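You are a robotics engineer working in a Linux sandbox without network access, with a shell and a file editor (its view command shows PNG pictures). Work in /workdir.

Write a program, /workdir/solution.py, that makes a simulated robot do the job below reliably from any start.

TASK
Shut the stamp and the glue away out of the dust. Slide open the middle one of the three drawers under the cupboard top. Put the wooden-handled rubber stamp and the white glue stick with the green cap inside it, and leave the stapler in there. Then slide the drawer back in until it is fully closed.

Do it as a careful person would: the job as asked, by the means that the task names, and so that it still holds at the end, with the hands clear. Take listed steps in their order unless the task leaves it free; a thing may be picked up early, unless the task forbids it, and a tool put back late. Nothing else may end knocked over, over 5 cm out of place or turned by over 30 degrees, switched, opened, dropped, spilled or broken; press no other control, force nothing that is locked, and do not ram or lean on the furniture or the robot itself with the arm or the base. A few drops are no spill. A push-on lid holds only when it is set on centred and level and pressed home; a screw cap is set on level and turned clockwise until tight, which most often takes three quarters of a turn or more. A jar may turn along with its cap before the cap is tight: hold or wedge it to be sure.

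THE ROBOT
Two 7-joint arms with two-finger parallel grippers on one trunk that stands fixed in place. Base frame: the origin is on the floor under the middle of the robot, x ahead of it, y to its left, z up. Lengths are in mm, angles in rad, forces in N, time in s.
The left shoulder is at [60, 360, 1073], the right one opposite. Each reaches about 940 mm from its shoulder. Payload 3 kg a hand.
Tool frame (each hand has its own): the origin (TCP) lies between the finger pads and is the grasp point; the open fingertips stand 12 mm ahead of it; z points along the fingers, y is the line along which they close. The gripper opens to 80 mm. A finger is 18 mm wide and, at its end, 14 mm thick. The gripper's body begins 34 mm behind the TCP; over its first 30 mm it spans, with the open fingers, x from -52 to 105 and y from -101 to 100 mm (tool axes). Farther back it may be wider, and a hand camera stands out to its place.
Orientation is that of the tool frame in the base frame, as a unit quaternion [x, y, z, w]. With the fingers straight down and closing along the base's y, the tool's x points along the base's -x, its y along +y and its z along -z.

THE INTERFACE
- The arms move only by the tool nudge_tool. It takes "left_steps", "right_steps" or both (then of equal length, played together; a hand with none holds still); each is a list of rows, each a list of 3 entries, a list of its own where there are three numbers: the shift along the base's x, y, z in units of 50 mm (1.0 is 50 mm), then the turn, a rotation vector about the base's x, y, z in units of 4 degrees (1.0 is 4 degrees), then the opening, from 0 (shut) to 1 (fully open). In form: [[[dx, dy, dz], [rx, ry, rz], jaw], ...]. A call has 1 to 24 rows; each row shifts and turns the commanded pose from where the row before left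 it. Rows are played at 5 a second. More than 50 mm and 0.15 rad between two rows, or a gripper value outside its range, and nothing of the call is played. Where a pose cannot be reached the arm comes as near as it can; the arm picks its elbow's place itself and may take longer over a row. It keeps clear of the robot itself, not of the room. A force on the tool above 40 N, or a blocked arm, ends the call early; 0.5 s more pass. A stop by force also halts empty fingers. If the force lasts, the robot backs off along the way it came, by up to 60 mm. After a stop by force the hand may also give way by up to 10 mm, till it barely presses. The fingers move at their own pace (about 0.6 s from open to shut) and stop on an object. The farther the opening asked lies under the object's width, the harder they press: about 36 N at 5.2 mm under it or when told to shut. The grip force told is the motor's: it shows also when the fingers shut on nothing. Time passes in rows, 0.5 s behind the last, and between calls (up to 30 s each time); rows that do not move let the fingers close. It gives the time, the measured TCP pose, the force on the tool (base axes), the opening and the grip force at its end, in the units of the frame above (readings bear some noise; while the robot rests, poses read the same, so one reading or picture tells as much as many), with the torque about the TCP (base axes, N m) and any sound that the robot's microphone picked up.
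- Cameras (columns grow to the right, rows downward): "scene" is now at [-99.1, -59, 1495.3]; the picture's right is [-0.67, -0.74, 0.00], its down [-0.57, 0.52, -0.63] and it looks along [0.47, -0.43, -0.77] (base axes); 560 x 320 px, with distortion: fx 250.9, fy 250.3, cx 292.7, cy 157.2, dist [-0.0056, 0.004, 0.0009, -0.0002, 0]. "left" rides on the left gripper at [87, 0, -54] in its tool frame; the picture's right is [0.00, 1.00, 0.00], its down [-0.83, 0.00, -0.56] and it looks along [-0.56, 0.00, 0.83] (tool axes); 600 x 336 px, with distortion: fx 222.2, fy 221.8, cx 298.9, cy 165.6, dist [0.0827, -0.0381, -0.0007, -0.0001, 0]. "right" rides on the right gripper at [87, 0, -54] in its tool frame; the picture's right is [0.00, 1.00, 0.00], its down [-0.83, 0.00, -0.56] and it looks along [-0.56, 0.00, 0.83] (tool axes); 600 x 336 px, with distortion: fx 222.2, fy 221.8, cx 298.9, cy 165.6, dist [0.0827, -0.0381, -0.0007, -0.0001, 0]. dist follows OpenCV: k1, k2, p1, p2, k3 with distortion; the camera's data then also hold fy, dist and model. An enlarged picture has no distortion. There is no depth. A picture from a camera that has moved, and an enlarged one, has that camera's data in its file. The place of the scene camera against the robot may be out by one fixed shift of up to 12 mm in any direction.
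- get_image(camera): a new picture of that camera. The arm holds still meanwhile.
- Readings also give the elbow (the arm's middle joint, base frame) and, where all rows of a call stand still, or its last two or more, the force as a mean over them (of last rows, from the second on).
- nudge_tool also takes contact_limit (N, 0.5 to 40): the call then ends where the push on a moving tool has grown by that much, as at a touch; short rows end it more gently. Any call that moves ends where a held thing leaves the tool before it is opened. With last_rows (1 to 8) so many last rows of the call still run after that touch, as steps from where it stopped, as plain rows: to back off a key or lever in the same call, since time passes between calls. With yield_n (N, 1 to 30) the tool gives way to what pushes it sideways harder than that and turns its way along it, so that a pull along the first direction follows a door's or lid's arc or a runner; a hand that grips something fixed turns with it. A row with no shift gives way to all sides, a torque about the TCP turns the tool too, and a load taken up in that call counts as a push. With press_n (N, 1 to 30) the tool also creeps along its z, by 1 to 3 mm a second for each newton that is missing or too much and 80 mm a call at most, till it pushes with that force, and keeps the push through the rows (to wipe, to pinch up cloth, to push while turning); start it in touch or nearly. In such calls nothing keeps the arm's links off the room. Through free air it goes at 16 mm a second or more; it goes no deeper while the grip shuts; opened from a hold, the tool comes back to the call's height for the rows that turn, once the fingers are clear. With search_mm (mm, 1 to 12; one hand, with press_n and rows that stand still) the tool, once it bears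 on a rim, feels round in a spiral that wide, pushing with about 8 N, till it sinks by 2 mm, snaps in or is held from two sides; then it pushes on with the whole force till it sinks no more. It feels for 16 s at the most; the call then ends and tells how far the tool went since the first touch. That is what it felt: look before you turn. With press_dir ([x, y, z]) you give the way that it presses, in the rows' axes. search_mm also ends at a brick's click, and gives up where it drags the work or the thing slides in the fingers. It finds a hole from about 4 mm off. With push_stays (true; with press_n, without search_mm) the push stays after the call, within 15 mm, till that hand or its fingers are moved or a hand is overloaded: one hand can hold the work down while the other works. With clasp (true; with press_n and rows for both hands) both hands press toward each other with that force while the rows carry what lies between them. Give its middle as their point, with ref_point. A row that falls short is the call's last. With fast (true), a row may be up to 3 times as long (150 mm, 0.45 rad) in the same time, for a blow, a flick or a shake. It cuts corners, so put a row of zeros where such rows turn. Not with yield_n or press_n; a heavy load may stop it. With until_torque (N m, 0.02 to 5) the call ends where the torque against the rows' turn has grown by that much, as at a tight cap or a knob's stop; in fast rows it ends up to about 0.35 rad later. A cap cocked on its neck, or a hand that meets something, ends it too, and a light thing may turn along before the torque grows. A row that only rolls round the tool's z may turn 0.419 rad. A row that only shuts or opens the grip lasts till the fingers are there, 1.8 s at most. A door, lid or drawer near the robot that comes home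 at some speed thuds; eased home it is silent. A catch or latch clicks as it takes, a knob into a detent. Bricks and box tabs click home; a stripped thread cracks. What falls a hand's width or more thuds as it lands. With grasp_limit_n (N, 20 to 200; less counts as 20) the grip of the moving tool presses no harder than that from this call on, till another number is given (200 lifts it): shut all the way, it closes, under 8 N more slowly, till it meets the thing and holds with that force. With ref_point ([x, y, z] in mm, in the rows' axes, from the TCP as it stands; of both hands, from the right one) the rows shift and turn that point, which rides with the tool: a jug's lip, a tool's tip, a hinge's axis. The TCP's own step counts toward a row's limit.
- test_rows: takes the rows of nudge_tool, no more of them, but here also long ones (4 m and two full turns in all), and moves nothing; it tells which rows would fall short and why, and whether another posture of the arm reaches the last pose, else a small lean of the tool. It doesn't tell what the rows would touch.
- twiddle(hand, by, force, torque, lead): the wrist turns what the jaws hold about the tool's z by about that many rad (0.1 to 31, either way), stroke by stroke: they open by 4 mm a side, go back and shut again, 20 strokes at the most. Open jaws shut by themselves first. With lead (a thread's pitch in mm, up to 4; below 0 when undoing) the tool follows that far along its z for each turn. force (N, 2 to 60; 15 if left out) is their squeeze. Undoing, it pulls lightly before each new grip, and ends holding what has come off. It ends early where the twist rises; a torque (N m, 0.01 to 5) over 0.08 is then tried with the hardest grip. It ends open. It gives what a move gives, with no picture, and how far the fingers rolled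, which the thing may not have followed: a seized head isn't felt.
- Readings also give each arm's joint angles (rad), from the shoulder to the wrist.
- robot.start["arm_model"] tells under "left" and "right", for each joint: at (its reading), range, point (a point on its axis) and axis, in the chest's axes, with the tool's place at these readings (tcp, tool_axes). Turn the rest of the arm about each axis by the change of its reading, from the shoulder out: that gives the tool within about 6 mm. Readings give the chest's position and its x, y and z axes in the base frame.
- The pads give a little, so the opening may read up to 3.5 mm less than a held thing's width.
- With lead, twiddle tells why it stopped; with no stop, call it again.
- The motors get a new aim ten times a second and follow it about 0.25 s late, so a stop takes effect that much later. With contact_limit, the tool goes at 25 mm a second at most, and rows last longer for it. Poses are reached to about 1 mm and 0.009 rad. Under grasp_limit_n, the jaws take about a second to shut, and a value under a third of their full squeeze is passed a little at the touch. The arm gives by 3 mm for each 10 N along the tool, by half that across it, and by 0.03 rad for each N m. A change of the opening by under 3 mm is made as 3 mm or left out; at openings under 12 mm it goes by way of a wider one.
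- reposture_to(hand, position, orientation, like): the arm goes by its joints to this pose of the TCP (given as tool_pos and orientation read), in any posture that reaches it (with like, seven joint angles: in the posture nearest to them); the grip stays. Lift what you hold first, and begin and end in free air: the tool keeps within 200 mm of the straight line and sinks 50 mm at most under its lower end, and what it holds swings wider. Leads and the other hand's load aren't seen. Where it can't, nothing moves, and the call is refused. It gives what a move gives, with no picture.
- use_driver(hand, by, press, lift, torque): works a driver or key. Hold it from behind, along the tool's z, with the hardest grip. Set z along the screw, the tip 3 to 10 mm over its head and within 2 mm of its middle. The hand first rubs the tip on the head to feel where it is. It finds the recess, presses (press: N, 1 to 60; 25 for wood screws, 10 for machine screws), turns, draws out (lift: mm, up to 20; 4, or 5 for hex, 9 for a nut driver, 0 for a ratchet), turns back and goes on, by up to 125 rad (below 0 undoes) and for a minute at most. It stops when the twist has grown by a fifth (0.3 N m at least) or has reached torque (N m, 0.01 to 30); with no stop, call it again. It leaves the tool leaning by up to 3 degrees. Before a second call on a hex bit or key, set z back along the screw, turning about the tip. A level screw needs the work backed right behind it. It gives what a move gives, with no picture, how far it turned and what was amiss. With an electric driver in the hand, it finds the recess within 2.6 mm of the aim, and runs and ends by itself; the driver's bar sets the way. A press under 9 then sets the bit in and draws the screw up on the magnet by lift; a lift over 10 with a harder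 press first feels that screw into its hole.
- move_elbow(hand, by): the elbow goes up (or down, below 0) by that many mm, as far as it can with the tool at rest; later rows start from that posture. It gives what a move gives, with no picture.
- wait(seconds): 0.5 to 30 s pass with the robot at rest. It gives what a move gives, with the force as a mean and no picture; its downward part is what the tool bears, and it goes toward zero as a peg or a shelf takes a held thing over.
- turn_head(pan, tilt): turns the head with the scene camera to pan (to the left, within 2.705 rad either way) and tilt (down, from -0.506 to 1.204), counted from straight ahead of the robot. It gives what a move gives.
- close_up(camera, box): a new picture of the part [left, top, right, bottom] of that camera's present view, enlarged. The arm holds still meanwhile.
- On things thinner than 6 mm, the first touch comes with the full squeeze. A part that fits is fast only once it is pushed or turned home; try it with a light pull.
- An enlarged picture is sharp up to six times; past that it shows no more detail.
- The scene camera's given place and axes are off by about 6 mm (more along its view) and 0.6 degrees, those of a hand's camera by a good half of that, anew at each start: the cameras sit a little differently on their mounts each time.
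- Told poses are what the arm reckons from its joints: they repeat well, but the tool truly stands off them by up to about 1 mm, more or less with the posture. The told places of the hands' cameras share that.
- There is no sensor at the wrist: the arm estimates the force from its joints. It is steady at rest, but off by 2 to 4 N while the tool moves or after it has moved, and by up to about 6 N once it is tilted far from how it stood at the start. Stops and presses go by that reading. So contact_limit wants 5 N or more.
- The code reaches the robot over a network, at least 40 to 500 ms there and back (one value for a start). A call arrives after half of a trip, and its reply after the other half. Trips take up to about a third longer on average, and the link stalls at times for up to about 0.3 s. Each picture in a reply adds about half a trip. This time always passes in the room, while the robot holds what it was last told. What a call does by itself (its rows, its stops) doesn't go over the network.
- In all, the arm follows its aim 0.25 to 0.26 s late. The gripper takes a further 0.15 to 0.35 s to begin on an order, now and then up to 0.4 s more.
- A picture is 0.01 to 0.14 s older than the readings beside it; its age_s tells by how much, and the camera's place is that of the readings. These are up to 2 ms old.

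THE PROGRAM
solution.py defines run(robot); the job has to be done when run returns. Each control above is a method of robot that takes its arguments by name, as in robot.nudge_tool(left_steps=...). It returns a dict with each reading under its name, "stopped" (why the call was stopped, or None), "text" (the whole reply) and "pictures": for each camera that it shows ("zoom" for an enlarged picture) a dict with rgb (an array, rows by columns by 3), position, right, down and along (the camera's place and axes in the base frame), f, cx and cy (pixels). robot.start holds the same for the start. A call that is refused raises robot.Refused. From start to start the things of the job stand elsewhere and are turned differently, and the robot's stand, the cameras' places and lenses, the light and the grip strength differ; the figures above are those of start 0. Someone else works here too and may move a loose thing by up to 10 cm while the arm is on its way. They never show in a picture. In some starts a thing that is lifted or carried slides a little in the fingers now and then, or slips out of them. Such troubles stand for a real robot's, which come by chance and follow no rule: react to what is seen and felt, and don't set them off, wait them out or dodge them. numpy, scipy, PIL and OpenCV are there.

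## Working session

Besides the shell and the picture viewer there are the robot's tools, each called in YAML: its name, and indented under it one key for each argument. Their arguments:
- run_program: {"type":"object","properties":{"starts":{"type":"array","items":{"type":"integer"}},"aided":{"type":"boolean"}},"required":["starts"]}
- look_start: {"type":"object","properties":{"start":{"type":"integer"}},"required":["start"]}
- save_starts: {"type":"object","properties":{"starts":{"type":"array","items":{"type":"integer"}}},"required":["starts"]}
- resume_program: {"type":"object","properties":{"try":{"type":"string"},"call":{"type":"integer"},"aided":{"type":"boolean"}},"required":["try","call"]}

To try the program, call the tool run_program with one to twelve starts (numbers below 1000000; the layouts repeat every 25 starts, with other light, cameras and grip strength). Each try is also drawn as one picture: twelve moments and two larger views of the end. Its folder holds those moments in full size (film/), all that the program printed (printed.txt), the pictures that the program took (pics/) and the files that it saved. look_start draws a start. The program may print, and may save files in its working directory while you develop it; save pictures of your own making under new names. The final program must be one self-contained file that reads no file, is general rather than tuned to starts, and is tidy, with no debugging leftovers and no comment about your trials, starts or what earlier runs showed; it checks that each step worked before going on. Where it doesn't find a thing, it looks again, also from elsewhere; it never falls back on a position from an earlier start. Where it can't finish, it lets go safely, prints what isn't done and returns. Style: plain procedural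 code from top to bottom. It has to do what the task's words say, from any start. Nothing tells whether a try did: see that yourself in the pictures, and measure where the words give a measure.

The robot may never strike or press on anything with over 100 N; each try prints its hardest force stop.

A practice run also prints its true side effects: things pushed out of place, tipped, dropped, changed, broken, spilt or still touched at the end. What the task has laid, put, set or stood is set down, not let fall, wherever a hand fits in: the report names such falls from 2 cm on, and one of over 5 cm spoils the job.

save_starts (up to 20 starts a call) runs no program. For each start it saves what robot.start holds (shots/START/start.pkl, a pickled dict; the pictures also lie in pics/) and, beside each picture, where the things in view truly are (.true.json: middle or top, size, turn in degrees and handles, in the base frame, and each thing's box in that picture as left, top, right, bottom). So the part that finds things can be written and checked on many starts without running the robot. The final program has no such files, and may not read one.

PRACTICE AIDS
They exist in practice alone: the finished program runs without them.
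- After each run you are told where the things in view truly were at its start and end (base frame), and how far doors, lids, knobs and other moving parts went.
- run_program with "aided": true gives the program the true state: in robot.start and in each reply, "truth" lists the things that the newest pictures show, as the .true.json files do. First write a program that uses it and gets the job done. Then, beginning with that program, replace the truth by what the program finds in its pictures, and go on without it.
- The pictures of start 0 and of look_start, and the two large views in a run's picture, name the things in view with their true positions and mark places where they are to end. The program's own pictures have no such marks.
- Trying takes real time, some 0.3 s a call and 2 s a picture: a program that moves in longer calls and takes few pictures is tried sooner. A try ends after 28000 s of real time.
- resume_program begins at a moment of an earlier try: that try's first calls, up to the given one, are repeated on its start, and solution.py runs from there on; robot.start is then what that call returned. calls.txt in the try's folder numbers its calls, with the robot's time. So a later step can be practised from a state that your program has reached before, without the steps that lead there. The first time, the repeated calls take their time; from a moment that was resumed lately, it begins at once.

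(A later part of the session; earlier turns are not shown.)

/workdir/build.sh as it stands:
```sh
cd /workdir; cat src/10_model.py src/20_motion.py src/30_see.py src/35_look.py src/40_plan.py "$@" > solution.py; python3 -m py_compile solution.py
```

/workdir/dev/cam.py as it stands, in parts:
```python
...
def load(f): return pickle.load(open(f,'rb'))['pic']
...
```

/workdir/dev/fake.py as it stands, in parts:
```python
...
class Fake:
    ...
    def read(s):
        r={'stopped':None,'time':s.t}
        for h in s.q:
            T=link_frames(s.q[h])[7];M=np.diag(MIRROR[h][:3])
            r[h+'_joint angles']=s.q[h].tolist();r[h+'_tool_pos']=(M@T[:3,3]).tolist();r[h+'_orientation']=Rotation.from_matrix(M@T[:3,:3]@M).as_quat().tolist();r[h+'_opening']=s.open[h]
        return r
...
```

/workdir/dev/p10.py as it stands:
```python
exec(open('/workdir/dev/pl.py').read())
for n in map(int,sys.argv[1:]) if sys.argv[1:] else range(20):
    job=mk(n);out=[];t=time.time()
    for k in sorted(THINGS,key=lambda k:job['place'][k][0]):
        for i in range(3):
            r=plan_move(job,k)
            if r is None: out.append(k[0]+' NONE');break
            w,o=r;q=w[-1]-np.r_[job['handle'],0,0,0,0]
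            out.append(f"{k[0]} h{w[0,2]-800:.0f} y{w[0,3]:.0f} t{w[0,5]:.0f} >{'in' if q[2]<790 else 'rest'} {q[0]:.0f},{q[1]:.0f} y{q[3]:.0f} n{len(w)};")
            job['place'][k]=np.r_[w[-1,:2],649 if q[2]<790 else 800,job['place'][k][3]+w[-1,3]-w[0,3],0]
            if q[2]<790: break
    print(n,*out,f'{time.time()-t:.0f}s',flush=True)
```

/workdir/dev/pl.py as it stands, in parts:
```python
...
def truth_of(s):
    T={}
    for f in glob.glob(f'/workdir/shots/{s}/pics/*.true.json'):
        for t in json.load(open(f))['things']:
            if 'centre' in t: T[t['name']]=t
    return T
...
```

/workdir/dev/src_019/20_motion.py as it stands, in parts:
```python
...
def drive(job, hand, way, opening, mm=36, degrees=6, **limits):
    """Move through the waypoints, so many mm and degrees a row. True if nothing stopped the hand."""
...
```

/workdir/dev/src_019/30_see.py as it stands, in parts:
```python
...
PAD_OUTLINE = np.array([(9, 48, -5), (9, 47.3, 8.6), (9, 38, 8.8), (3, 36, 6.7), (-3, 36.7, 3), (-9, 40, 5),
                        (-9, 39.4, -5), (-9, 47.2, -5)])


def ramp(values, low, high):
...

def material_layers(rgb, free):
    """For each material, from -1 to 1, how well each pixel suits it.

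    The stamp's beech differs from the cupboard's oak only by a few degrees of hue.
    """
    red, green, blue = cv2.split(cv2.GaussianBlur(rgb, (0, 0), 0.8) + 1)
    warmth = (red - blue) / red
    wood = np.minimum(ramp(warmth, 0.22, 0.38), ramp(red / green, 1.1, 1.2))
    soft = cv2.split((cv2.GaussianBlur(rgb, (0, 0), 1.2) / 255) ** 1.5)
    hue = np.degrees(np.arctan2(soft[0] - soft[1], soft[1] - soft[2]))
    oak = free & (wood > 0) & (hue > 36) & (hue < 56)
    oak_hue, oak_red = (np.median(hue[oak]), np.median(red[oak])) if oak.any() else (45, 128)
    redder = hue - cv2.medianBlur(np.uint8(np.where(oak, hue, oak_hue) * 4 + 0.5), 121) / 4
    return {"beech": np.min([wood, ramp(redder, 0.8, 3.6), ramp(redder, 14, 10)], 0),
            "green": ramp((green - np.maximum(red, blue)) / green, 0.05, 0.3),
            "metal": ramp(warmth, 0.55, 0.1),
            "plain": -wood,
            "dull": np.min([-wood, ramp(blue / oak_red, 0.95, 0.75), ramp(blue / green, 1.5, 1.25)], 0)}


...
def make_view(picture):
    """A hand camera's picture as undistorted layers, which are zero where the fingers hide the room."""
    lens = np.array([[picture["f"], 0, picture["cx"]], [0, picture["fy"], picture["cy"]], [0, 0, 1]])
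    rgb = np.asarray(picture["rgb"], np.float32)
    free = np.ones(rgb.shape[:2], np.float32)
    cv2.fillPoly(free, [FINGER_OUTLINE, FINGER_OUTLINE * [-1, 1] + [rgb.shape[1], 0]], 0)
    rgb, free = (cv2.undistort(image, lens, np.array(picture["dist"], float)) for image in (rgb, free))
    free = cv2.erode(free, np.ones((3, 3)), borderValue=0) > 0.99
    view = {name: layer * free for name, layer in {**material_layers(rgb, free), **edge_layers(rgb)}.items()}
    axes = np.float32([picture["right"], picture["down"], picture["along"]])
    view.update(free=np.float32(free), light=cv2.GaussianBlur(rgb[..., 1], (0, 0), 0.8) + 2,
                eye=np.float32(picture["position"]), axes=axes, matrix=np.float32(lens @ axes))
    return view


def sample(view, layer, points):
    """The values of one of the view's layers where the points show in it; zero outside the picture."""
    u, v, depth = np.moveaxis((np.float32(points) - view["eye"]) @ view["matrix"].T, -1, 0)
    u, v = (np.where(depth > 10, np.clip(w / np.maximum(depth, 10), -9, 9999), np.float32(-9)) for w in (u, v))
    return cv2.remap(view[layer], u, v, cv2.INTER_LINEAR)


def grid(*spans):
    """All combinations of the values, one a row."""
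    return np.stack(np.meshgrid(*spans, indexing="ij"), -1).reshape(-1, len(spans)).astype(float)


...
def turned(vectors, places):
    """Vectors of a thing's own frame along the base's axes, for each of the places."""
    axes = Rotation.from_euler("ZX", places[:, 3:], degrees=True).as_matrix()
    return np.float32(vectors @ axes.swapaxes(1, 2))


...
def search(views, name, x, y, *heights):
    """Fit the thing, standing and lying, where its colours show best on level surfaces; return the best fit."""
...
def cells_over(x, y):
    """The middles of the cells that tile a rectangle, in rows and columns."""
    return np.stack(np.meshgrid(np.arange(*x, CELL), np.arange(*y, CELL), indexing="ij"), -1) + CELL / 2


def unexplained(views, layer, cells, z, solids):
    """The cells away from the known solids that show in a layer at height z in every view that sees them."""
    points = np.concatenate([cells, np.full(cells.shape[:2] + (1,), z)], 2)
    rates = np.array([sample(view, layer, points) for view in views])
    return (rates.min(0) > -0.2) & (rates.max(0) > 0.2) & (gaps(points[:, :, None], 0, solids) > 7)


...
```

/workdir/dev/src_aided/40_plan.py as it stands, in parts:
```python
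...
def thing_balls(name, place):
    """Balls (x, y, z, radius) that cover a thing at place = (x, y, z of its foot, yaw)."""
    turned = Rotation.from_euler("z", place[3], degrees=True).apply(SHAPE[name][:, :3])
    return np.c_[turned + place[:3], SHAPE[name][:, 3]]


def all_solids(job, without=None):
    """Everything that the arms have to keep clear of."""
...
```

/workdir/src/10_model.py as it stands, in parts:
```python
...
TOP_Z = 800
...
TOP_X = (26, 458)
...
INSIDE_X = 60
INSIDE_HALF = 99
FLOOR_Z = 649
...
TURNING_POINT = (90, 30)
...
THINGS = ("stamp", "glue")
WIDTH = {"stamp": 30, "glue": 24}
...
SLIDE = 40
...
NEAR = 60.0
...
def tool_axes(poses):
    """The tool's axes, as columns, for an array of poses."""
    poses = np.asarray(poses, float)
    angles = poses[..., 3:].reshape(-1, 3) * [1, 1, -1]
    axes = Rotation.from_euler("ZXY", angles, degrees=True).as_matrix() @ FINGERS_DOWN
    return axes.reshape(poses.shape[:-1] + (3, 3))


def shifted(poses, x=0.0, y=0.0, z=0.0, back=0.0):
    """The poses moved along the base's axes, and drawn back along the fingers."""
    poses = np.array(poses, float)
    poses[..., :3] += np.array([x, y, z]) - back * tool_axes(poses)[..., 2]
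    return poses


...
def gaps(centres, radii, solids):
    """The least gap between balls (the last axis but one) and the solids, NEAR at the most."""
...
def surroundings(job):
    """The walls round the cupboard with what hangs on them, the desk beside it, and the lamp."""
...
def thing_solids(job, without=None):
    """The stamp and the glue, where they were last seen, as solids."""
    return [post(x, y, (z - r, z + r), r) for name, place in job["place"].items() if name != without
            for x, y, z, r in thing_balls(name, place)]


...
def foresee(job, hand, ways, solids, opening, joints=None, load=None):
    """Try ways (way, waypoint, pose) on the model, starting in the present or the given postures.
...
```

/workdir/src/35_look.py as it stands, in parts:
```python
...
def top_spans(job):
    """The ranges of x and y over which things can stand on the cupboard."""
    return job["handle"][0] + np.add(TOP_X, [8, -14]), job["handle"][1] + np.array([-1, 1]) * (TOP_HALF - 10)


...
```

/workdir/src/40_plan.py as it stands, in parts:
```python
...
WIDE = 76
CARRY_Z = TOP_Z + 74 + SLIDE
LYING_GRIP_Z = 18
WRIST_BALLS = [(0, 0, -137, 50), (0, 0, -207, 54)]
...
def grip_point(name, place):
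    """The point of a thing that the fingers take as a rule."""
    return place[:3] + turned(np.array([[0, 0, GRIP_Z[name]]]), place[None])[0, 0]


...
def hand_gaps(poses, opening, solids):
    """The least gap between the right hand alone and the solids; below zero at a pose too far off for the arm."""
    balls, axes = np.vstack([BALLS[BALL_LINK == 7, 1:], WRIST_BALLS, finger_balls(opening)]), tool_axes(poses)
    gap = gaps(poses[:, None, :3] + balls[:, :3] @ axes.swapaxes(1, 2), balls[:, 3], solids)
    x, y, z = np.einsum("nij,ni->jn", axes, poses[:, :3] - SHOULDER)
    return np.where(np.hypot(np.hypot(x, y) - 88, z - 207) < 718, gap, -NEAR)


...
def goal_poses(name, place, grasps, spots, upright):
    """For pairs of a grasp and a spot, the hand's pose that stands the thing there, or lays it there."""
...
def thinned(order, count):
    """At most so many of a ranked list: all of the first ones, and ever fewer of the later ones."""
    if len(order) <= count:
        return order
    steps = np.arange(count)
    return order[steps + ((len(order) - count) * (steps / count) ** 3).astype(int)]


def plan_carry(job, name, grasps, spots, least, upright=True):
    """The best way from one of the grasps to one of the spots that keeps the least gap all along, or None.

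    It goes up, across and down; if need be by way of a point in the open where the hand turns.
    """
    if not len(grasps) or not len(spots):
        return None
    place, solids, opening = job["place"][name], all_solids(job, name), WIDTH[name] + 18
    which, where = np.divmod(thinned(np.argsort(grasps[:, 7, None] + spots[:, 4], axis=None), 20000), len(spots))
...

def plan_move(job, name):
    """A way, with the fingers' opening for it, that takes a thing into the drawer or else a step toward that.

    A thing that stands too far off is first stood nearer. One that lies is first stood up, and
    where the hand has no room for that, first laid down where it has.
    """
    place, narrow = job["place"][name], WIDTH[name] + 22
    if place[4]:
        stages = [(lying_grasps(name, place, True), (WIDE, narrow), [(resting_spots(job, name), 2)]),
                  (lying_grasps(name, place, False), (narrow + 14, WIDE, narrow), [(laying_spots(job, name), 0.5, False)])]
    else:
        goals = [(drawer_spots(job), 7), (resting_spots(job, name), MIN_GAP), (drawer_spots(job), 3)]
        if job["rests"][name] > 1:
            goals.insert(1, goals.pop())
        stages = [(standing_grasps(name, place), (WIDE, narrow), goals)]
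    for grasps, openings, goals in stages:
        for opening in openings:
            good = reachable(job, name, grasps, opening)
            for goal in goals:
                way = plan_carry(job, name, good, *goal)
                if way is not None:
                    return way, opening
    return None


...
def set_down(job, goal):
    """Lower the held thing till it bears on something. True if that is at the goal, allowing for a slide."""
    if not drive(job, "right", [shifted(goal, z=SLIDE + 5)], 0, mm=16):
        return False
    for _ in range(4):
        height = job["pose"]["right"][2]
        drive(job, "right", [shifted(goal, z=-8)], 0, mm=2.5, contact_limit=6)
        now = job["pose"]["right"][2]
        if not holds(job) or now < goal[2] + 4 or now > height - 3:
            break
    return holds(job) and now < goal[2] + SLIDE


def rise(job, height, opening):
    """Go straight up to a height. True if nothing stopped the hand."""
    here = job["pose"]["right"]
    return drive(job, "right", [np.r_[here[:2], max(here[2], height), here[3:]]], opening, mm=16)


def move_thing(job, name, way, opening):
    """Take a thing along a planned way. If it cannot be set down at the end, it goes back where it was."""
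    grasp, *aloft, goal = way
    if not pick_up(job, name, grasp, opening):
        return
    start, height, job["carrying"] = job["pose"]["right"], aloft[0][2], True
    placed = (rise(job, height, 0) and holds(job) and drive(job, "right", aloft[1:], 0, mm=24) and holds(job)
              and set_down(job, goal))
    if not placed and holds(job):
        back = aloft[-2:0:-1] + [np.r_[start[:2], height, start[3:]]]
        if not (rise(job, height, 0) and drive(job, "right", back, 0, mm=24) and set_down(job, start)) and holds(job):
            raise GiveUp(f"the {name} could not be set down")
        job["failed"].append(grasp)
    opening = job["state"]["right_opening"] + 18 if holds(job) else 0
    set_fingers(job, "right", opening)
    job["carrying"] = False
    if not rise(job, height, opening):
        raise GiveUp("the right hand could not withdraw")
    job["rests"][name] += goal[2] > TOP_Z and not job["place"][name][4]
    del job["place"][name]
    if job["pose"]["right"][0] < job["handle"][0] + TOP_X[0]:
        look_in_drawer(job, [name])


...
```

View /workdir/dev/a.png

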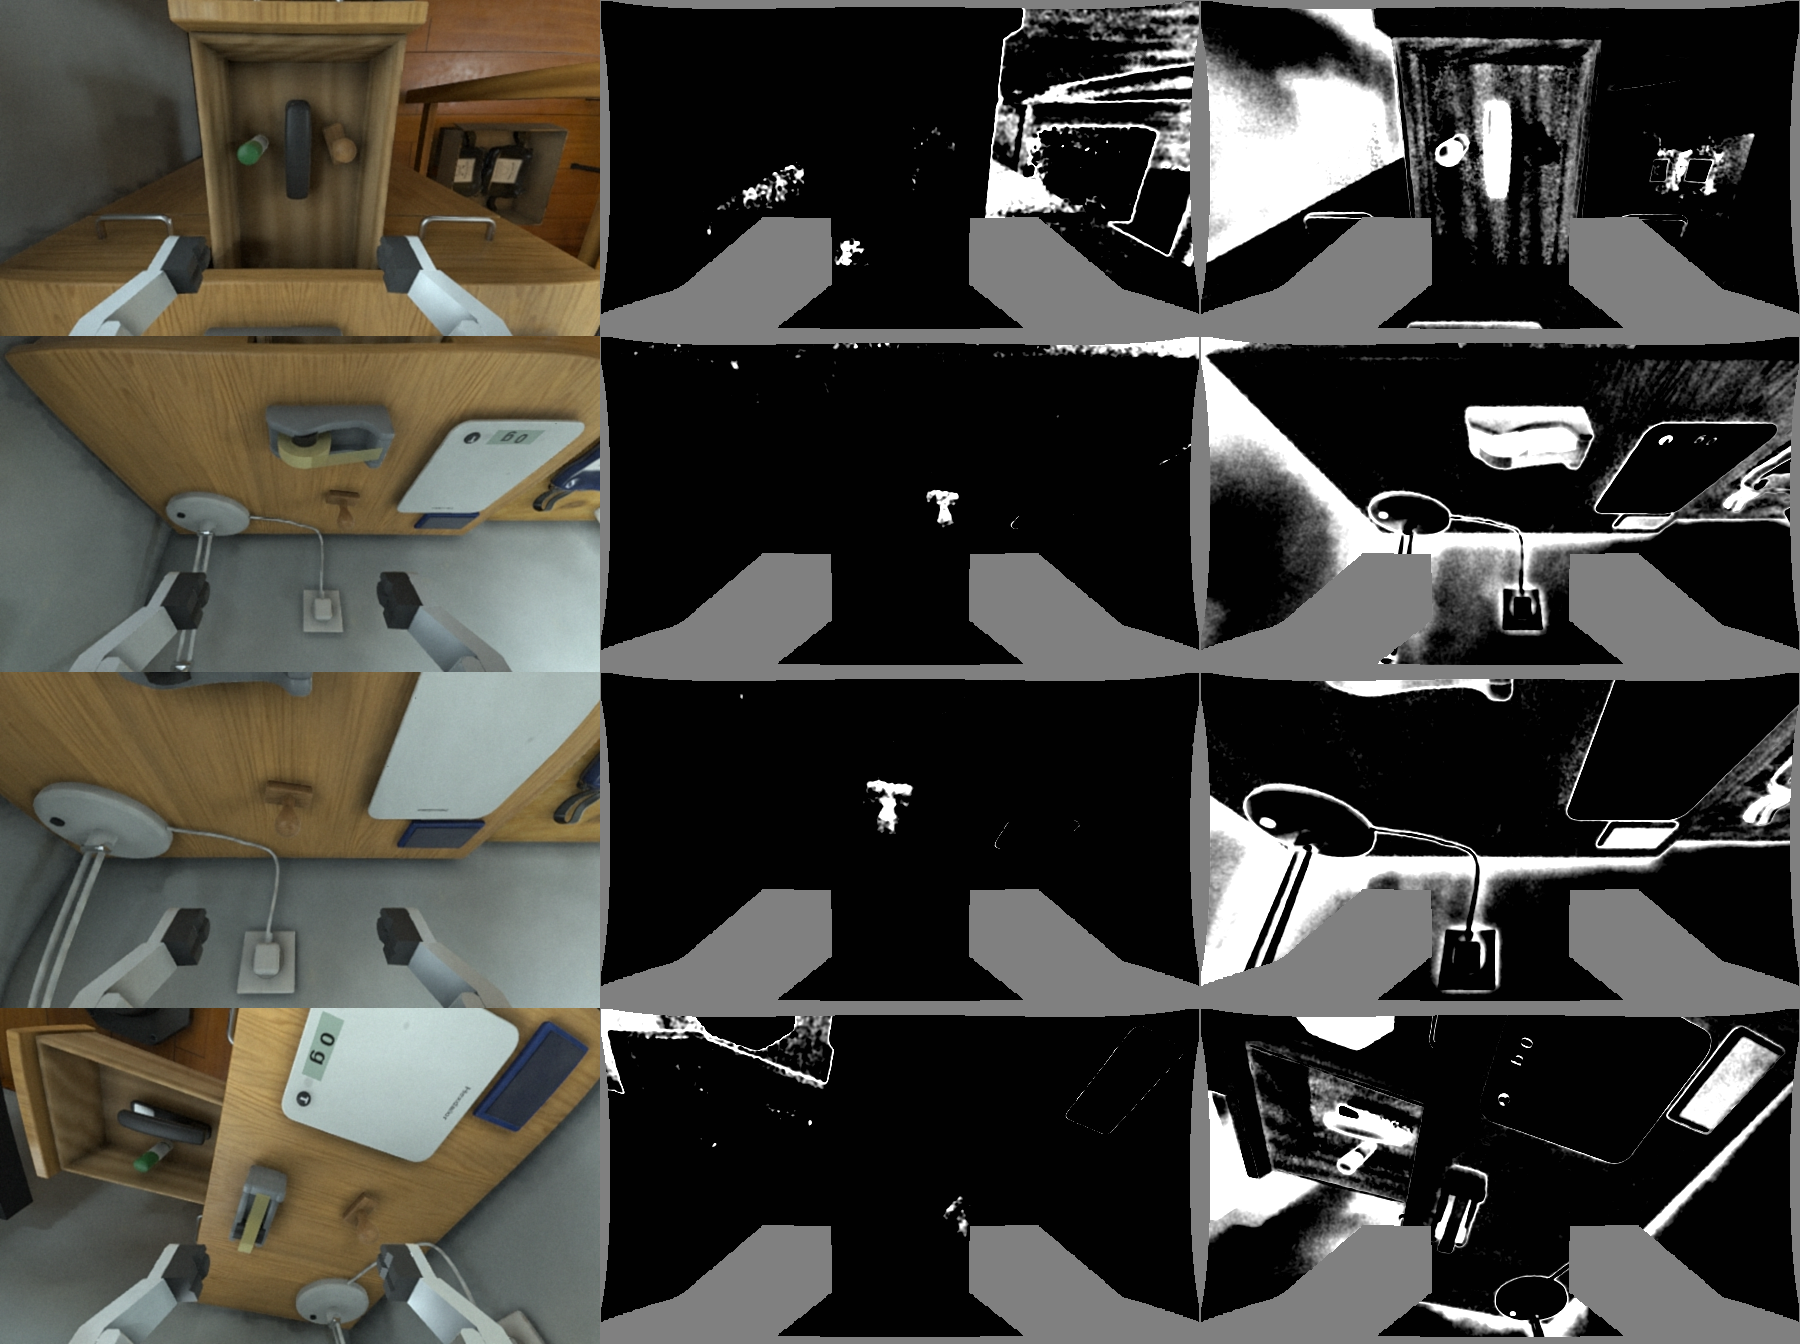

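```bash
cd /workdir && ls runs/013_start11 runs/014_start5 | head -50 | tr '\n' ' '; cat > dev/cs.py <<'E'
exec(open('/workdir/dev/pl.py').read())
def view_of(d):
    v=make_view(d['pic']);v['pose']=d['pose'];v['eye']+=tool_axes(d['pose'])@d['err']
    p=d['pic'];lens=np.array([[p["f"],0,p["cx"]],[0,p["fy"],p["cy"]],[0,0,1]]);rgb=cv2.undistort(np.float32(p['rgb']),lens,np.array(p['dist'],float))
    for i,c in enumerate('rgb'): v[c]=cv2.GaussianBlur(rgb[...,i],(0,0),1)
    return v
def col(v,pts):
    pts=np.asarray(pts,float)[None];ok=sample(v,'free',pts)[0]>0.9
    return np.array([np.median(sample(v,c,pts)[0][ok]) for c in 'rgb']) if ok.any() else np.full(3,np.nan)
def f(c): return f'{c[1]:3.0f} {c[0]/c[1]:.2f} {c[2]/c[1]:.2f}'
seen=set()
for r in sorted(glob.glob('runs/01[5-9]*')+glob.glob('runs/02*')):
    n=int(r.split('start')[1]);fs=sorted(glob.glob(r+'/*_survey.pkl'))
    if n in seen or not fs: continue
    seen.add(n);d=pickle.load(open(fs[0],'rb'));v=view_of(d);h=d['handle'];T=truth_of(n%25)
    oak=col(v,grid(h[0]+np.arange(40,400,10),h[1]+np.arange(-200,100,10),[800]))
    st=T['rubber stamp']['centre'];be=col(v,np.r_[st[:2],800]+grid([-3,3],[-3,3],[30,40,55,62]))
    di=col(v,np.r_[h,0]+grid([84],np.arange(-80,40,10),[810,820,830]))
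    rgb=d['pic']['rgb'].astype(float);fi=np.median(np.r_[rgb[295:315,110:135].reshape(-1,3),rgb[295:315,465:490].reshape(-1,3)],0)
    sc=col(v,np.r_[T['parcel scale']['centre'][:2],818]+grid([-30,0,30],[-50,-20,0],[0])) if 'parcel scale' in T else fi*np.nan
    d2=pickle.load(open(sorted(glob.glob(r+'/*_look_in_drawer.pkl')+fs)[0],'rb'));fl=col(view_of(d2),np.r_[h,0]+grid(np.arange(-180,-20,10),[-70,-50,50,70],[649]))
    print(f'{n:2}','oak',f(oak),'| beech',f(be),'| disp',f(di),'| fing',f(fi),'| scale',f(sc),'| floor',f(fl))
E
python3 dev/cs.py
```

```text
runs/013_start11: 001_home.pkl calls.txt film film.png moves.txt pics printed.txt solution.py  runs/014_start5: 001_home.pkl 002_handle.pkl 003_survey0.pkl 004_survey1.pkl 005_survey2.pkl 006_drawer.pkl 007_stamp_b95.pkl 008_stamp_b45.pkl 009_stamp_b0.pkl 010_stamp_up.pkl 011_stamp_over.pkl 012_stamp_left.pkl 013_glue_b95.pkl 014_glue_b45.pkl 015_glue_b0.pkl 016_glue_up.pkl 017_glue_over.pkl 018_glue_left.pkl 019_filled.pkl 020_shut.pkl calls.txt film film.png moves.txt pics printed.txt solution.py  0 oak 110 1.23 0.64 | beech  84 1.33 0.64 | disp  98 0.99 0.97 | fing 158 0.98 1.00 | scale 207 0.95 1.01 | floor  82 1.27 0.69
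 1 oak  78 1.35 0.58 | beech  59 1.44 0.56 | disp  66 1.08 0.91 | fing 110 1.00 0.97 | scale 161 1.02 0.94 | floor  65 1.32 0.64
 9 oak 109 1.29 0.62 | beech 105 1.36 0.61 | disp  90 1.04 0.97 | fing 134 0.99 0.98 | scale 214 0.98 0.98 | floor  73 1.29 0.69
27 oak 123 1.26 0.61 | beech  91 1.35 0.60 | disp 104 1.02 0.92 | fing 175 0.96 0.99 | scale 226 0.96 0.98 | floor  94 1.27 0.66
28 oak  76 1.29 0.62 | beech  56 1.44 0.57 | disp  66 1.05 0.96 | fing 113 1.01 0.96 | scale 142 0.99 0.97 | floor  65 1.29 0.66
35 oak 116 1.28 0.60 | beech  86 1.42 0.57 | disp  99 1.05 0.92 | fing 169 1.00 0.97 | scale 206 1.00 0.95 | floor  84 1.31 0.65
36 oak  90 1.27 0.61 | beech  70 1.36 0.60 | disp  76 1.03 0.96 | fing 129 0.99 0.97 | scale 168 0.96 0.97 | floor  68 1.27 0.65
37 oak 114 1.34 0.56 | beech  78 1.49 0.57 | disp  98 1.08 0.89 | fing 160 1.01 0.93 | scale 206 1.02 0.91 | floor  89 1.33 0.63
38 oak 110 1.31 0.59 | beech  80 1.38 0.59 | disp  92 1.03 0.93 | fing 149 0.99 0.99 | scale 196 0.98 0.97 | floor  69 1.28 0.65
39 oak 101 1.34 0.58 | beech  77 1.46 0.55 | disp  86 1.07 0.89 | fing 145 1.01 0.97 | scale 191 1.00 0.95 | floor  73 1.33 0.63
40 oak  85 1.31 0.59 | beech  61 1.42 0.58 | disp  70 1.04 0.95 | fing 120 0.97 0.97 | scale 165 0.98 0.95 | floor  59 1.31 0.65
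41 oak 108 1.34 0.62 | beech  89 1.42 0.63 | disp  88 1.07 0.95 | fing 144 1.04 0.95 | scale 191 1.01 0.97 | floor  75 1.33 0.65
42 oak  82 1.28 0.61 | beech  68 1.36 0.63 | disp  69 1.04 0.96 | fing 113 1.00 0.98 | scale 154 0.98 0.98 | floor  61 1.29 0.66
43 oak 120 1.35 0.59 | beech  93 1.45 0.59 | disp 104 1.08 0.90 | fing 173 1.00 0.98 | scale 219 1.03 0.94 | floor  79 1.35 0.65
44 oak 103 1.31 0.59 | beech  74 1.44 0.55 | disp  84 1.07 0.90 | fing 155 1.01 0.97 | scale 188 1.00 0.95 | floor  67 1.34 0.64
 4 oak  92 1.33 0.59 | beech  72 1.44 0.58 | disp  76 1.06 0.90 | fing 112 1.04 0.94 | scale 186 1.00 0.96 | floor nan nan nan
11 oak  86 1.20 0.63 | beech  75 1.28 0.62 | disp  74 0.96 0.97 | fing 130 0.92 0.98 | scale 162 0.91 0.98 | floor  66 1.20 0.67
12 oak  83 1.34 0.55 | beech  56 1.44 0.53 | disp  69 1.07 0.86 | fing 120 1.03 0.90 | scale 163 1.01 0.92 | floor  63 1.35 0.60
15 oak  98 1.36 0.60 | beech  73 1.47 0.58 | disp  85 1.08 0.92 | fing 139 1.03 0.96 | scale 204 1.03 0.94 | floor  69 1.36 0.64
 2 oak  94 1.31 0.59 | beech  69 1.40 0.58 | disp  79 1.06 0.91 | fing 120 1.04 0.93 | scale 177 1.00 0.96 | floor  59 1.33 0.63
```

```bash
cd /workdir && cat > dev/ev.py <<'E'
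# offline perception check on stored runs: ev.py mode part/of
exec(open('/workdir/dev/pl.py').read())
NAMES={'stamp':'rubber stamp','glue':'glue stick'}
def view_of(d):
    v=make_view(d['pic']);v['pose']=d['pose'];v['eye']+=tool_axes(d['pose'])@d['err'];return v
def groups(r,kind):
    G=[]
    for f in sorted(glob.glob(r+f'/*_{kind}.pkl')):
        i=int(f.split('/')[-1][:3])
        if G and G[-1][-1][0]==i-1: G[-1].append((i,f))
        else: G.append([(i,f)])
    return [[pickle.load(open(f,'rb')) for _,f in g] for g in G]
def true_place(ds,k):
    for d in ds[::-1]:
        a=d['truth'].get(NAMES[k])
        if a and 'centre' in a: return a
def err(k,p,a): return np.linalg.norm((p[:3]+turned(np.array([[0,0,{'glue':48.5,'stamp':39}[k]]]),p[None])[0,0]-a['centre'])[:2])
def all_runs():
    seen={}
    for r in sorted(glob.glob('/workdir/runs/01[5-7]*')+glob.glob('/workdir/runs/0[2-9]*')):
        if glob.glob(r+'/*_survey.pkl'): seen[int(r.split('start')[1])]=r
    return [seen[n] for n in sorted(seen)]
if __name__=='__main__' and sys.argv[0].endswith('ev.py'):
  a,b=map(int,sys.argv[1].split('/'))
  for r in (sys.argv[2:] or all_runs())[a::b]:
    out=[r.split('/')[-1]];ds=groups(r,'survey')[0];V=[view_of(d) for d in ds]
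    for k in THINGS:
        p,m=search(V[:4],k,*top_spans(ds[0]),TOP_Z);out.append(f"{k[0]} {err(k,p,true_place(ds,k)):.1f} "+'/'.join(f'{v*100:.0f}' for v in sorted(m)[::-1]))
    ds=groups(r,'look_in_drawer')[-1];V=[view_of(d) for d in ds];h=ds[0]['handle']
    x=h[0]+np.array([INSIDE_X+5-ds[0]['pulled'],TOP_X[0]+10]);y=h[1]+np.array([-1,1])*(INSIDE_HALF-5)
    for k in THINGS:
        a=true_place(ds,k);p,m=search(V,k,x,y,FLOOR_Z)
        out.append(f"|in {k[0]} {err(k,p,a) if a and a['centre'][2]<750 else np.nan:.1f} "+'/'.join(f'{v*100:.0f}' for v in m))
    print(*out,flush=True)
E
export OMP_NUM_THREADS=1; (python3 dev/ev.py 0/2 > /tmp/a.txt &  python3 dev/ev.py 1/2 > /tmp/b.txt; wait); sort /tmp/a.txt /tmp/b.txt > /tmp/before.txt
python3 - <<'E'
p='src/30_see.py';s=open(p).read()
s=s.replace('''def material_layers(rgb, free):''','''def without_cast(rgb, free):
    """The picture with its colour cast taken out, going by the cupboard's oak."""
    soft = cv2.GaussianBlur(rgb, (0, 0), 2) + 1
    ratios = soft / soft[..., 1:2]
    oak = free & (np.abs(ratios - OAK) < [0.24, 1, 0.17]).all(2)
    return np.float32(rgb * OAK / np.median(ratios[oak], 0)) if oak.any() else rgb


def material_layers(rgb, free):''')
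s=s.replace('''                        (-9, 39.4, -5), (-9, 47.2, -5)])
''','''                        (-9, 39.4, -5), (-9, 47.2, -5)])
OAK = np.array([1.33, 1, 0.61])
''')
s=s.replace('''    view = {name: layer * free''','''    rgb = without_cast(rgb, free)
    view = {name: layer * free''')
open(p,'w').write(s)
E
(python3 dev/ev.py 0/2 > /tmp/a.txt &  python3 dev/ev.py 1/2 > /tmp/b.txt; wait); sort /tmp/a.txt /tmp/b.txt > /tmp/after.txt; paste -d'\n' /tmp/before.txt /tmp/after.txt
```

```text
015_start0 s 1.3 78/71/70/68 g 0.6 99/92/82/79 |in s 1.3 80/73 |in g 0.8 101/104
015_start0 s 1.3 77/72/70/68 g 0.6 99/92/82/79 |in s 1.3 77/75 |in g 1.4 101/102
015_start1 s 1.7 68/66/65/55 g 1.3 96/86/80/57 |in s 1.5 87/75 |in g 0.9 102/97
015_start1 s 1.7 72/71/67/56 g 1.3 96/87/83/57 |in s 1.5 88/76 |in g 0.7 103/101
015_start9 s 2.1 80/56/5/0 g 2.5 104/94/85/78 |in s 0.7 91/79 |in g 1.0 98/96
015_start9 s 2.1 79/57/3/0 g 2.5 104/94/85/77 |in s 0.8 90/80 |in g 1.4 96/94
016_start28 s 3.8 54/47/32/11 g 1.9 86/85/78/67 |in s 1.0 87/76 |in g 2.2 101/100
016_start28 s 3.8 55/47/31/11 g 1.9 85/85/78/67 |in s 1.0 86/76 |in g 2.2 102/99
016_start35 s 1.7 71/63/62/53 g 0.5 90/80/79/9 |in s 2.1 71/72 |in g 0.8 100/98
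016_start35 s 1.7 73/64/62/53 g 0.8 89/81/80/9 |in s 2.1 72/72 |in g 0.4 100/96
016_start36 s 2.4 70/69/62/49 g 1.5 90/86/80/58 |in s 1.7 85/85 |in g 1.7 106/107
016_start36 s 2.1 70/69/62/49 g 1.5 90/84/80/57 |in s 1.7 85/85 |in g 1.7 106/107
016_start37 s 2.2 85/77/73/25 g 0.1 115/107/98/90 |in s 1.8 78/77 |in g 0.3 103/94
016_start37 s 1.4 84/79/75/26 g 0.1 115/107/98/90 |in s 1.6 80/77 |in g 0.3 103/96
016_start38 s 0.5 69/65/59/4 g 1.5 100/96/92/80 |in s 0.8 87/85 |in g 0.5 102/102
016_start38 s 0.5 69/67/59/4 g 1.5 100/96/91/80 |in s 0.8 86/84 |in g 0.5 101/102
016_start39 s 3.0 67/65/61/60 g 3.9 86/83/78/22 |in s 0.4 71/82 |in g 1.1 99/99
016_start39 s 2.9 67/66/63/60 g 3.9 87/83/78/22 |in s 0.4 73/81 |in g 1.1 100/100
016_start40 s 1.1 69/68/61 g 0.7 102/101/0 |in s 1.5 76/72 |in g 0.4 100/102
016_start40 s 1.3 71/70/64 g 0.7 101/101/0 |in s 1.5 77/72 |in g 0.4 100/101
016_start41 s 4.6 73/64/61/51 g 3.2 98/91/58/0 |in s 2.0 82/74 |in g 3.4 98/99
016_start41 s 4.6 73/64/61/50 g 3.2 98/91/59/0 |in s 2.0 79/72 |in g 3.4 99/98
016_start43 s 1.7 72/71/71/67 g 0.6 103/97/92/91 |in s 0.5 82/78 |in g 1.1 100/103
016_start43 s 1.7 76/73/72/68 g 0.6 103/98/93/92 |in s 0.5 84/80 |in g 0.7 102/105
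020_start11 s 4.5 47/34/24/15 g 3.3 98/88/68/68 |in s 91.9 2/32 |in g 1.3 107/106
020_start11 s 3.3 76/62/60/50 g 2.9 96/86/70/66 |in s 2.3 88/79 |in g 1.0 106/105
020_start12 s 1.6 75/70/65/21 g 1.0 100/98/94/91 |in s 1.6 94/87 |in g 1.7 104/99
020_start12 s 1.2 77/72/70/21 g 1.0 100/99/94/92 |in s 1.6 94/87 |in g 1.7 105/100
020_start15 s 0.5 75/68/66 g 0.9 101/99/0 |in s 0.7 86/79 |in g 0.3 103/105
020_start15 s 0.5 78/71/66 g 0.9 101/100/0 |in s 0.6 90/80 |in g 0.3 105/106
020_start2 s 1.0 72/72/66/62 g 0.6 90/80/76/22 |in s 0.9 72/68 |in g 1.0 100/99
020_start2 s 1.3 74/73/69/63 g 0.6 90/79/76/22 |in s 0.9 69/68 |in g 0.6 101/99
020_start27 s 2.5 74/73/72/64 g 1.5 92/82/80/15 |in s nan 33/26 |in g 1.3 103/102
020_start27 s 2.5 77/77/73/65 g 1.8 91/82/80/15 |in s nan 32/31 |in g 1.4 102/97
020_start4 s 1.1 81/74/71/70 g 1.1 101/96/91/66 |in s 2.4 77/75 |in g 0.4 101/91
020_start4 s 1.1 82/74/72/71 g 1.1 101/96/91/68 |in s 2.4 79/76 |in g 0.0 101/93
020_start42 s 5.4 80/78/73/58 g 2.0 97/88/82/82 |in s 0.5 87/80 |in g 2.6 101/99
020_start42 s 5.4 80/78/73/61 g 2.0 97/88/82/81 |in s 0.5 86/78 |in g 2.9 100/97
020_start44 s 0.9 72/57/24/-7 g 1.7 101/94/91/88 |in s 2.1 67/73 |in g 2.1 102/102
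020_start44 s 1.2 72/61/25/-7 g 1.7 101/94/91/88 |in s 1.9 69/74 |in g 2.1 102/101
```

```bash
cd /workdir && cat > dev/ev2.py <<'E'
exec(open('/workdir/dev/ev.py').read())
a,b=map(int,sys.argv[1].split('/'))
for r in (all_runs()+['/workdir/runs/017_start44'])[a::b]:
  out=[r.split('/')[-1]]
  G=groups(r,'survey')
  for ds in G[:1]+[g for g in G[1:] if len(g)>4][:1]:
    V=[view_of(d) for d in ds];job=ds[0];h=job['handle'];job['place']={}
    for k in THINGS:
        t=true_place(ds,k)
        if t and t['tilt']<5 and t['centre'][2]>800: job['place'][k]=np.r_[t['centre'][:2],800,t['yaw'],0]
    cells,known=cells_over(*top_spans(job)),surroundings(job)+thing_solids(job)
    low=unexplained(V,'plain',cells,TOP_Z+8,known)
    foot=(np.abs(cells-h-[111,-25])<[26,72]).all(2);far=~(np.abs(cells-h-[111,-25])<[50,95]).all(2)
    pts=lambda z:np.concatenate([cells,np.full(cells.shape[:2]+(1,),z)],2)
    d35=unexplained(V,'dull',cells,TOP_Z+35,known)&low
    R=np.array([sample(v,'dull',pts(835)) for v in V]);F=np.array([sample(v,'free',pts(835)) for v in V]);mean=R.sum(0)/np.maximum(F.sum(0),.5)
    R2=np.array([sample(v,'dull',pts(812)) for v in V]);F=np.array([sample(v,'free',pts(812)) for v in V]);mean2=R2.sum(0)/np.maximum(F.sum(0),.5)
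    out.append(f"| {len(V)} low {low[foot].mean():.2f} min35 {d35[foot].mean():.2f},{d35[far].sum()} mean35 {(low&(mean>0))[foot].mean():.2f},{(low&(mean>0))[far].sum()} mean12 {(low&(mean2>0))[foot].mean():.2f},{(low&(mean2>0))[far].sum()}")
  print(*out,flush=True)
E
export OMP_NUM_THREADS=1; (python3 dev/ev2.py 0/2 > /tmp/a.txt &  python3 dev/ev2.py 1/2 > /tmp/b.txt; wait); sort /tmp/a.txt /tmp/b.txt
```

```text
015_start0 | 4 low 1.00 min35 0.84,126 mean35 0.93,226 mean12 1.00,309
015_start1 | 4 low 1.00 min35 0.87,144 mean35 0.96,261 mean12 1.00,306
015_start9 | 4 low 1.00 min35 0.91,119 mean35 0.97,221 mean12 1.00,296
016_start28 | 4 low 1.00 min35 0.85,109 mean35 0.95,185 mean12 1.00,283
016_start35 | 4 low 1.00 min35 0.85,102 mean35 0.94,223 mean12 1.00,310
016_start36 | 4 low 1.00 min35 0.89,96 mean35 0.97,227 mean12 1.00,310
016_start37 | 4 low 0.99 min35 0.85,91 mean35 0.92,211 mean12 0.99,266
016_start38 | 4 low 1.00 min35 0.88,96 mean35 0.96,188 mean12 1.00,284
016_start39 | 4 low 0.98 min35 0.85,91 mean35 0.93,191 mean12 0.98,291
016_start40 | 3 low 1.00 min35 0.93,119 mean35 0.96,233 mean12 1.00,309
016_start41 | 4 low 0.99 min35 0.89,160 mean35 0.95,291 mean12 0.99,392
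016_start43 | 4 low 0.98 min35 0.86,87 mean35 0.95,252 mean12 0.98,262
017_start44 | 4 low 0.99 min35 0.89,119 mean35 0.96,224 mean12 0.99,314 | 8 low 0.99 min35 0.86,105 mean35 0.96,230 mean12 0.99,302
020_start11 | 8 low 1.00 min35 0.81,70 mean35 0.95,234 mean12 1.00,271 | 8 low 0.99 min35 0.83,72 mean35 0.95,240 mean12 0.99,269
020_start12 | 4 low 0.99 min35 0.87,125 mean35 0.95,234 mean12 0.99,283
020_start15 | 3 low 0.99 min35 0.93,133 mean35 0.96,250 mean12 0.99,292
020_start2 | 4 low 1.00 min35 0.83,102 mean35 0.93,214 mean12 1.00,322
020_start27 | 4 low 1.00 min35 0.89,93 mean35 0.95,215 mean12 1.00,296
020_start4 | 4 low 1.00 min35 0.87,89 mean35 0.95,212 mean12 1.00,317
020_start42 | 4 low 1.00 min35 0.87,83 mean35 0.96,172 mean12 1.00,294
020_start44 | 4 low 0.99 min35 0.88,121 mean35 0.94,240 mean12 0.99,324
```

```bash
cd /workdir && python3 - <<'E'
p='src/40_plan.py';s=open(p).read()
s=s.replace('''CARRY_Z = TOP_Z + 74 + SLIDE
''','''LOW_LIFTS = (25, 50)
HIGH_LIFT = 74 + SLIDE
''')
old=s[s.index('def plan_carry'):s.index('def plan_move')]
new='''def lifts_to(start, spots, solids):
    """How high a thing is lifted on its way to each of the spots: no higher than what stands between calls for."""
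    line = np.linspace(start, spots[:, :3], 30, axis=1) * [1, 1, 0]
    clear = [gaps(line + [0, 0, TOP_Z + lift + 16], 40, solids) > 0 for lift in LOW_LIFTS]
    return np.select(clear, LOW_LIFTS, HIGH_LIFT)


def plan_carry(job, name, grasps, spots, least, upright=True):
    """The best way from one of the grasps to one of the spots that keeps the least gap all along, or None.

    It goes up, across and down; if need be high up, and by way of a point in the open where the hand turns.
    """
    if not len(grasps) or not len(spots):
        return None
    place, solids, opening = job["place"][name], all_solids(job, name), WIDTH[name] + 18
    lifts = lifts_to(grip_point(name, place), spots, solids)
    costs = grasps[:, 7, None] + spots[:, 4] + 0.3 * lifts * (spots[:, 2] == TOP_Z)
    which, where = np.divmod(thinned(np.argsort(costs, axis=None), 20000), len(spots))
    grasps, spots, lifts = grasps[which], spots[where], lifts[where]
    goals = goal_poses(name, place, grasps, spots, upright)
    cost = costs[which, where] + 0.35 * np.abs(goals[:, 5]) + 0.02 * np.abs(goals[:, 3] - grasps[:, 3])
    balls = thing_balls(name, place)
    aligned = grasps[:, :6] - np.outer(grasps[:, 6], np.eye(6)[3])
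    load = np.concatenate([(balls[:, :3] - aligned[:, None, :3]) @ tool_axes(aligned),
                           np.broadcast_to(balls[:, 3:], (len(grasps), len(balls), 1))], 2)
    landed = goals[:, None, :3] + load[..., :3] @ tool_axes(goals).swapaxes(1, 2)
    fit = np.minimum(hand_gaps(goals, opening, solids), gaps(landed + [0, 0, 18], balls[:, 3], solids))
    order = np.argsort(cost - 1.5 * np.minimum(fit, 16))
    order = thinned(order[fit[order] > least], 1200)
    for first in range(0, len(order), 150):
        pick = order[first:first + 150]
        start, goal = grasps[pick, :6], goals[pick]
        for lift, detour in ((lifts[pick], False), (HIGH_LIFT, False), (HIGH_LIFT, True)):
            up, over, before, after = start.copy(), goal.copy(), start.copy(), goal.copy()
            up[:, 2] = over[:, 2] = before[:, 2] = after[:, 2] = TOP_Z + lift + goal[:, 2] - spots[pick, 2]
            before[:, :2] = after[:, :2] = job["handle"] + TURNING_POINT
            rising, joints = foresee(job, "right", np.stack([start, up], 1), solids, opening, grasps[pick, 8:])
            ways = np.stack([up] + [before, after] * detour + [over, shifted(goal, z=18)], 1)
            gap, _ = foresee(job, "right", ways, solids, opening, joints, load[pick])
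            gap = np.where(rising.min(1) > 0.5, np.minimum(gap.min(1), fit[pick]), -NEAR)
            if gap.max() > least:
                best = np.where(gap > least, cost[pick] - 1.5 * np.minimum(gap, 16), np.inf).argmin()
                return np.vstack([start[best], ways[best, :-1], goal[best]])
    return None


'''
s=s.replace(old,new)
s=s.replace('''    if not drive(job, "right", [shifted(goal, z=SLIDE + 5)], 0, mm=16):
        return False
''','''    if not drive(job, "right", [shifted(goal, z=min(SLIDE + 5, job["pose"]["right"][2] - goal[2]))], 0, mm=16):
        return False
''')
open(p,'w').write(s)
E
sed -i 's/n{len(w)};/n{len(w)} L{w[1,2]-w[0,2]:.0f};/' dev/p10.py
export OMP_NUM_THREADS=1; (python3 dev/p10.py 0 1 2 3 4 5 6 7 8 9 > /tmp/a.txt &  python3 dev/p10.py 10 11 12 13 14 15 16 17 18 19 > /tmp/b.txt; wait); cat /tmp/a.txt /tmp/b.txt
```

```text
0 g h68 y90 t0 >in -101,-58 y90 n4 L114; s h49 y195 t-10 >in -101,58 y-75 n4 L114; 4s
1 s h49 y120 t0 >in -101,-58 y90 n4 L114; g h68 y60 t10 >in -101,58 y75 n4 L114; 4s
2 g h68 y15 t10 >in -101,58 y75 n4 L114; s h53 y210 t-45 >rest 258,20 y210 n4 L25; s h49 y135 t0 >in -101,-58 y90 n4 L114; 5s
3 g h68 y15 t0 >in -101,-58 y90 n4 L114; s h48 y150 t-20 >in -101,58 y-75 n4 L114; 3s
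4 s h49 y150 t0 >in -101,-58 y90 n4 L114; g h68 y105 t10 >in -101,58 y105 n4 L25; 5s
5 s h49 y135 t0 >in -101,-58 y90 n4 L114; g h68 y-60 t10 >in -101,58 y75 n4 L114; 4s
6 g h68 y90 t0 >in -101,-58 y90 n4 L50; s h49 y15 t-10 >in -101,58 y-75 n4 L114; 5s
7 s h49 y150 t-10 >in -88,-58 y105 n4 L114; g h68 y210 t-30 >in -88,58 y-105 n4 L114; 3s
8 s h49 y210 t0 >in -101,-58 y90 n4 L114; g h68 y75 t10 >in -101,58 y75 n4 L114; 4s
9 s h49 y120 t0 >in -101,-58 y90 n4 L25; g h68 y75 t10 >in -101,58 y75 n4 L114; 5s
10 s h49 y75 t10 >in -88,-58 y90 n4 L114; g h68 y195 t-30 >in -88,58 y-105 n4 L114; 3s
11 g h68 y60 t-10 >in -101,-58 y75 n4 L114; s h49 y150 t-10 >in -101,58 y-90 n4 L114; 5s
12 g h68 y15 t0 >in -101,-58 y90 n4 L114; s h45 y-15 t38 >rest 298,0 y-30 n4 L114; s h49 y-45 t0 >in -101,58 y-90 n4 L114; 6s
13 g h68 y105 t0 >in -101,-58 y90 n4 L114; s h49 y45 t-10 >in -101,58 y-90 n4 L114; 5s
14 s h49 y-90 t0 >in -101,58 y-90 n4 L114; g h68 y135 t-10 >in -101,-58 y105 n4 L114; 4s
15 g h68 y-90 t0 >in -101,58 y-90 n4 L114; s h48 y150 t-20 >in -101,-58 y75 n4 L114; 2s
16 g h68 y90 t0 >in -101,-58 y90 n4 L25; s h49 y210 t-10 >in -101,58 y-90 n4 L25; 4s
17 g h68 y-75 t10 >in -101,58 y75 n4 L114; s h44 y195 t-45 >rest 278,-40 y120 n4 L25; s h49 y135 t-10 >in -101,-58 y90 n4 L114; 4s
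18 g h68 y0 t0 >in -101,-58 y90 n4 L114; s h48 y165 t-20 >in -101,58 y-75 n4 L114; 3s
19 g h68 y150 t0 >in -101,-58 y90 n4 L114; s h49 y165 t-10 >in -101,58 y-75 n4 L114; 5s
```

```bash
cd /workdir && python3 - <<'E'
p='src/40_plan.py';s=open(p).read()
s=s.replace('''LOW_LIFTS = (25, 50)
HIGH_LIFT = 74 + SLIDE
''','''LIFTS = np.array([25, 50, 74 + SLIDE])
LEAVE_Z = TOP_Z + 135
''')
s=s.replace('''    clear = [gaps(line + [0, 0, TOP_Z + lift + 16], 40, solids) > 0 for lift in LOW_LIFTS]
    return np.select(clear, LOW_LIFTS, HIGH_LIFT)
''','''    gap = np.array([gaps(line + [0, 0, TOP_Z + lift + 16], 40, solids) for lift in LIFTS])
    return LIFTS[(gap >= np.minimum(gap[-1], 0)).argmax(0)]
''')
s=s.replace('''((lifts[pick], False), (HIGH_LIFT, False), (HIGH_LIFT, True)):''','''((lifts[pick], False), (LIFTS[-1], False), (LIFTS[-1], True)):''')
s=s.replace('''            up, over, before, after = start.copy(), goal.copy(), start.copy(), goal.copy()
            up[:, 2] = over[:, 2] = before[:, 2] = after[:, 2] = TOP_Z + lift + goal[:, 2] - spots[pick, 2]
            before[:, :2] = after[:, :2] = job["handle"] + TURNING_POINT
''','''            up, before, after, over, away = np.array([start, start, goal, goal, goal])
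            up[:, 2] = before[:, 2] = after[:, 2] = over[:, 2] = TOP_Z + lift + goal[:, 2] - spots[pick, 2]
            before[:, :2] = after[:, :2] = job["handle"] + TURNING_POINT
            away[:, 2] = LEAVE_Z
''')
s=s.replace("[over, shifted(goal, z=18)], 1)","[over, shifted(goal, z=18), away], 1)")
s=s.replace("ways[best, :-1], goal[best]]","ways[best, :-2], goal[best]]")
s=s.replace('''    if not rise(job, height, opening):
        raise''','''    if not rise(job, LEAVE_Z, opening):
        raise''')
open(p,'w').write(s)
E
export OMP_NUM_THREADS=1; (python3 dev/smoke.py 0 1 2 3 4 5 6 7 8 9 > /tmp/a.txt &  python3 dev/smoke.py 10 11 12 13 14 15 16 17 18 19 > /tmp/b.txt; wait); cat /tmp/a.txt /tmp/b.txt; python3 dev/p10.py 12; (python3 dev/p4.py 1 > /tmp/a.txt &  python3 dev/p4.py 2 > /tmp/b.txt; wait); cat /tmp/a.txt /tmp/b.txt
```

```text
0 g>in/0 s>in/0 sim 192 cpu 7
1 s>in/0 g>in/0 sim 184 cpu 7
2 g>in/0 s>top/0 s>in/0 sim 218 cpu 9
3 g>in/0 s>in/0 sim 191 cpu 6
4 s>in/0 g>in/0 sim 179 cpu 8
5 s>in/0 g>in/0 sim 183 cpu 7
6 g>in/0 s>in/0 sim 180 cpu 9
7 s>in/0 g>in/0 sim 199 cpu 6
8 s>in/0 g>in/0 sim 188 cpu 7
9 s>in/0 g>in/0 sim 178 cpu 8
10 s>in/0 g>in/0 sim 195 cpu 6
11 g>in/0 s>in/0 sim 186 cpu 9
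12 g>in/0 s>top/0 s>in/0 sim 205 cpu 10
13 g>in/0 s>in/0 sim 182 cpu 9
14 s>in/0 g>in/0 sim 186 cpu 8
15 x g>in/0 x s>in/0 sim 150 cpu 4
16 g>in/0 s>in/0 sim 191 cpu 7
17 g>in/0 s>top/0 s>in/0 sim 219 cpu 8
18 g>in/0 s>in/0 sim 190 cpu 6
19 g>in/0 s>in/0 sim 193 cpu 8
12 g h68 y15 t0 >in -101,-58 y90 n4 L114; s h45 y-15 t38 >rest 298,0 y-30 n4 L25; s h49 y-45 t0 >in -101,58 y-90 n4 L114; 6s
2 stamp [379. 158.] 192 938 FAIL 0s
15 stamp [216. -48.] 80 837 FAIL 0s
[ 2  0 14 24]
3 stamp [263.  20.] 259 836 lay(s45,y-55,t16>271,-14,y-60) lay(s0,y202,t0>218,-20,y195) lay(s0,y188,t-8>58,-180,y95) stand(s0,y103,t-16>58,-160,y30) in 8s
17 stamp [359. 171.] 17 923 FAIL 0s
[ 1  0 19 19  0  1]
```

```bash
cd /workdir && sh build.sh dev/hooks.py && cp -r src dev/src_021
```

```text
(no output)
```

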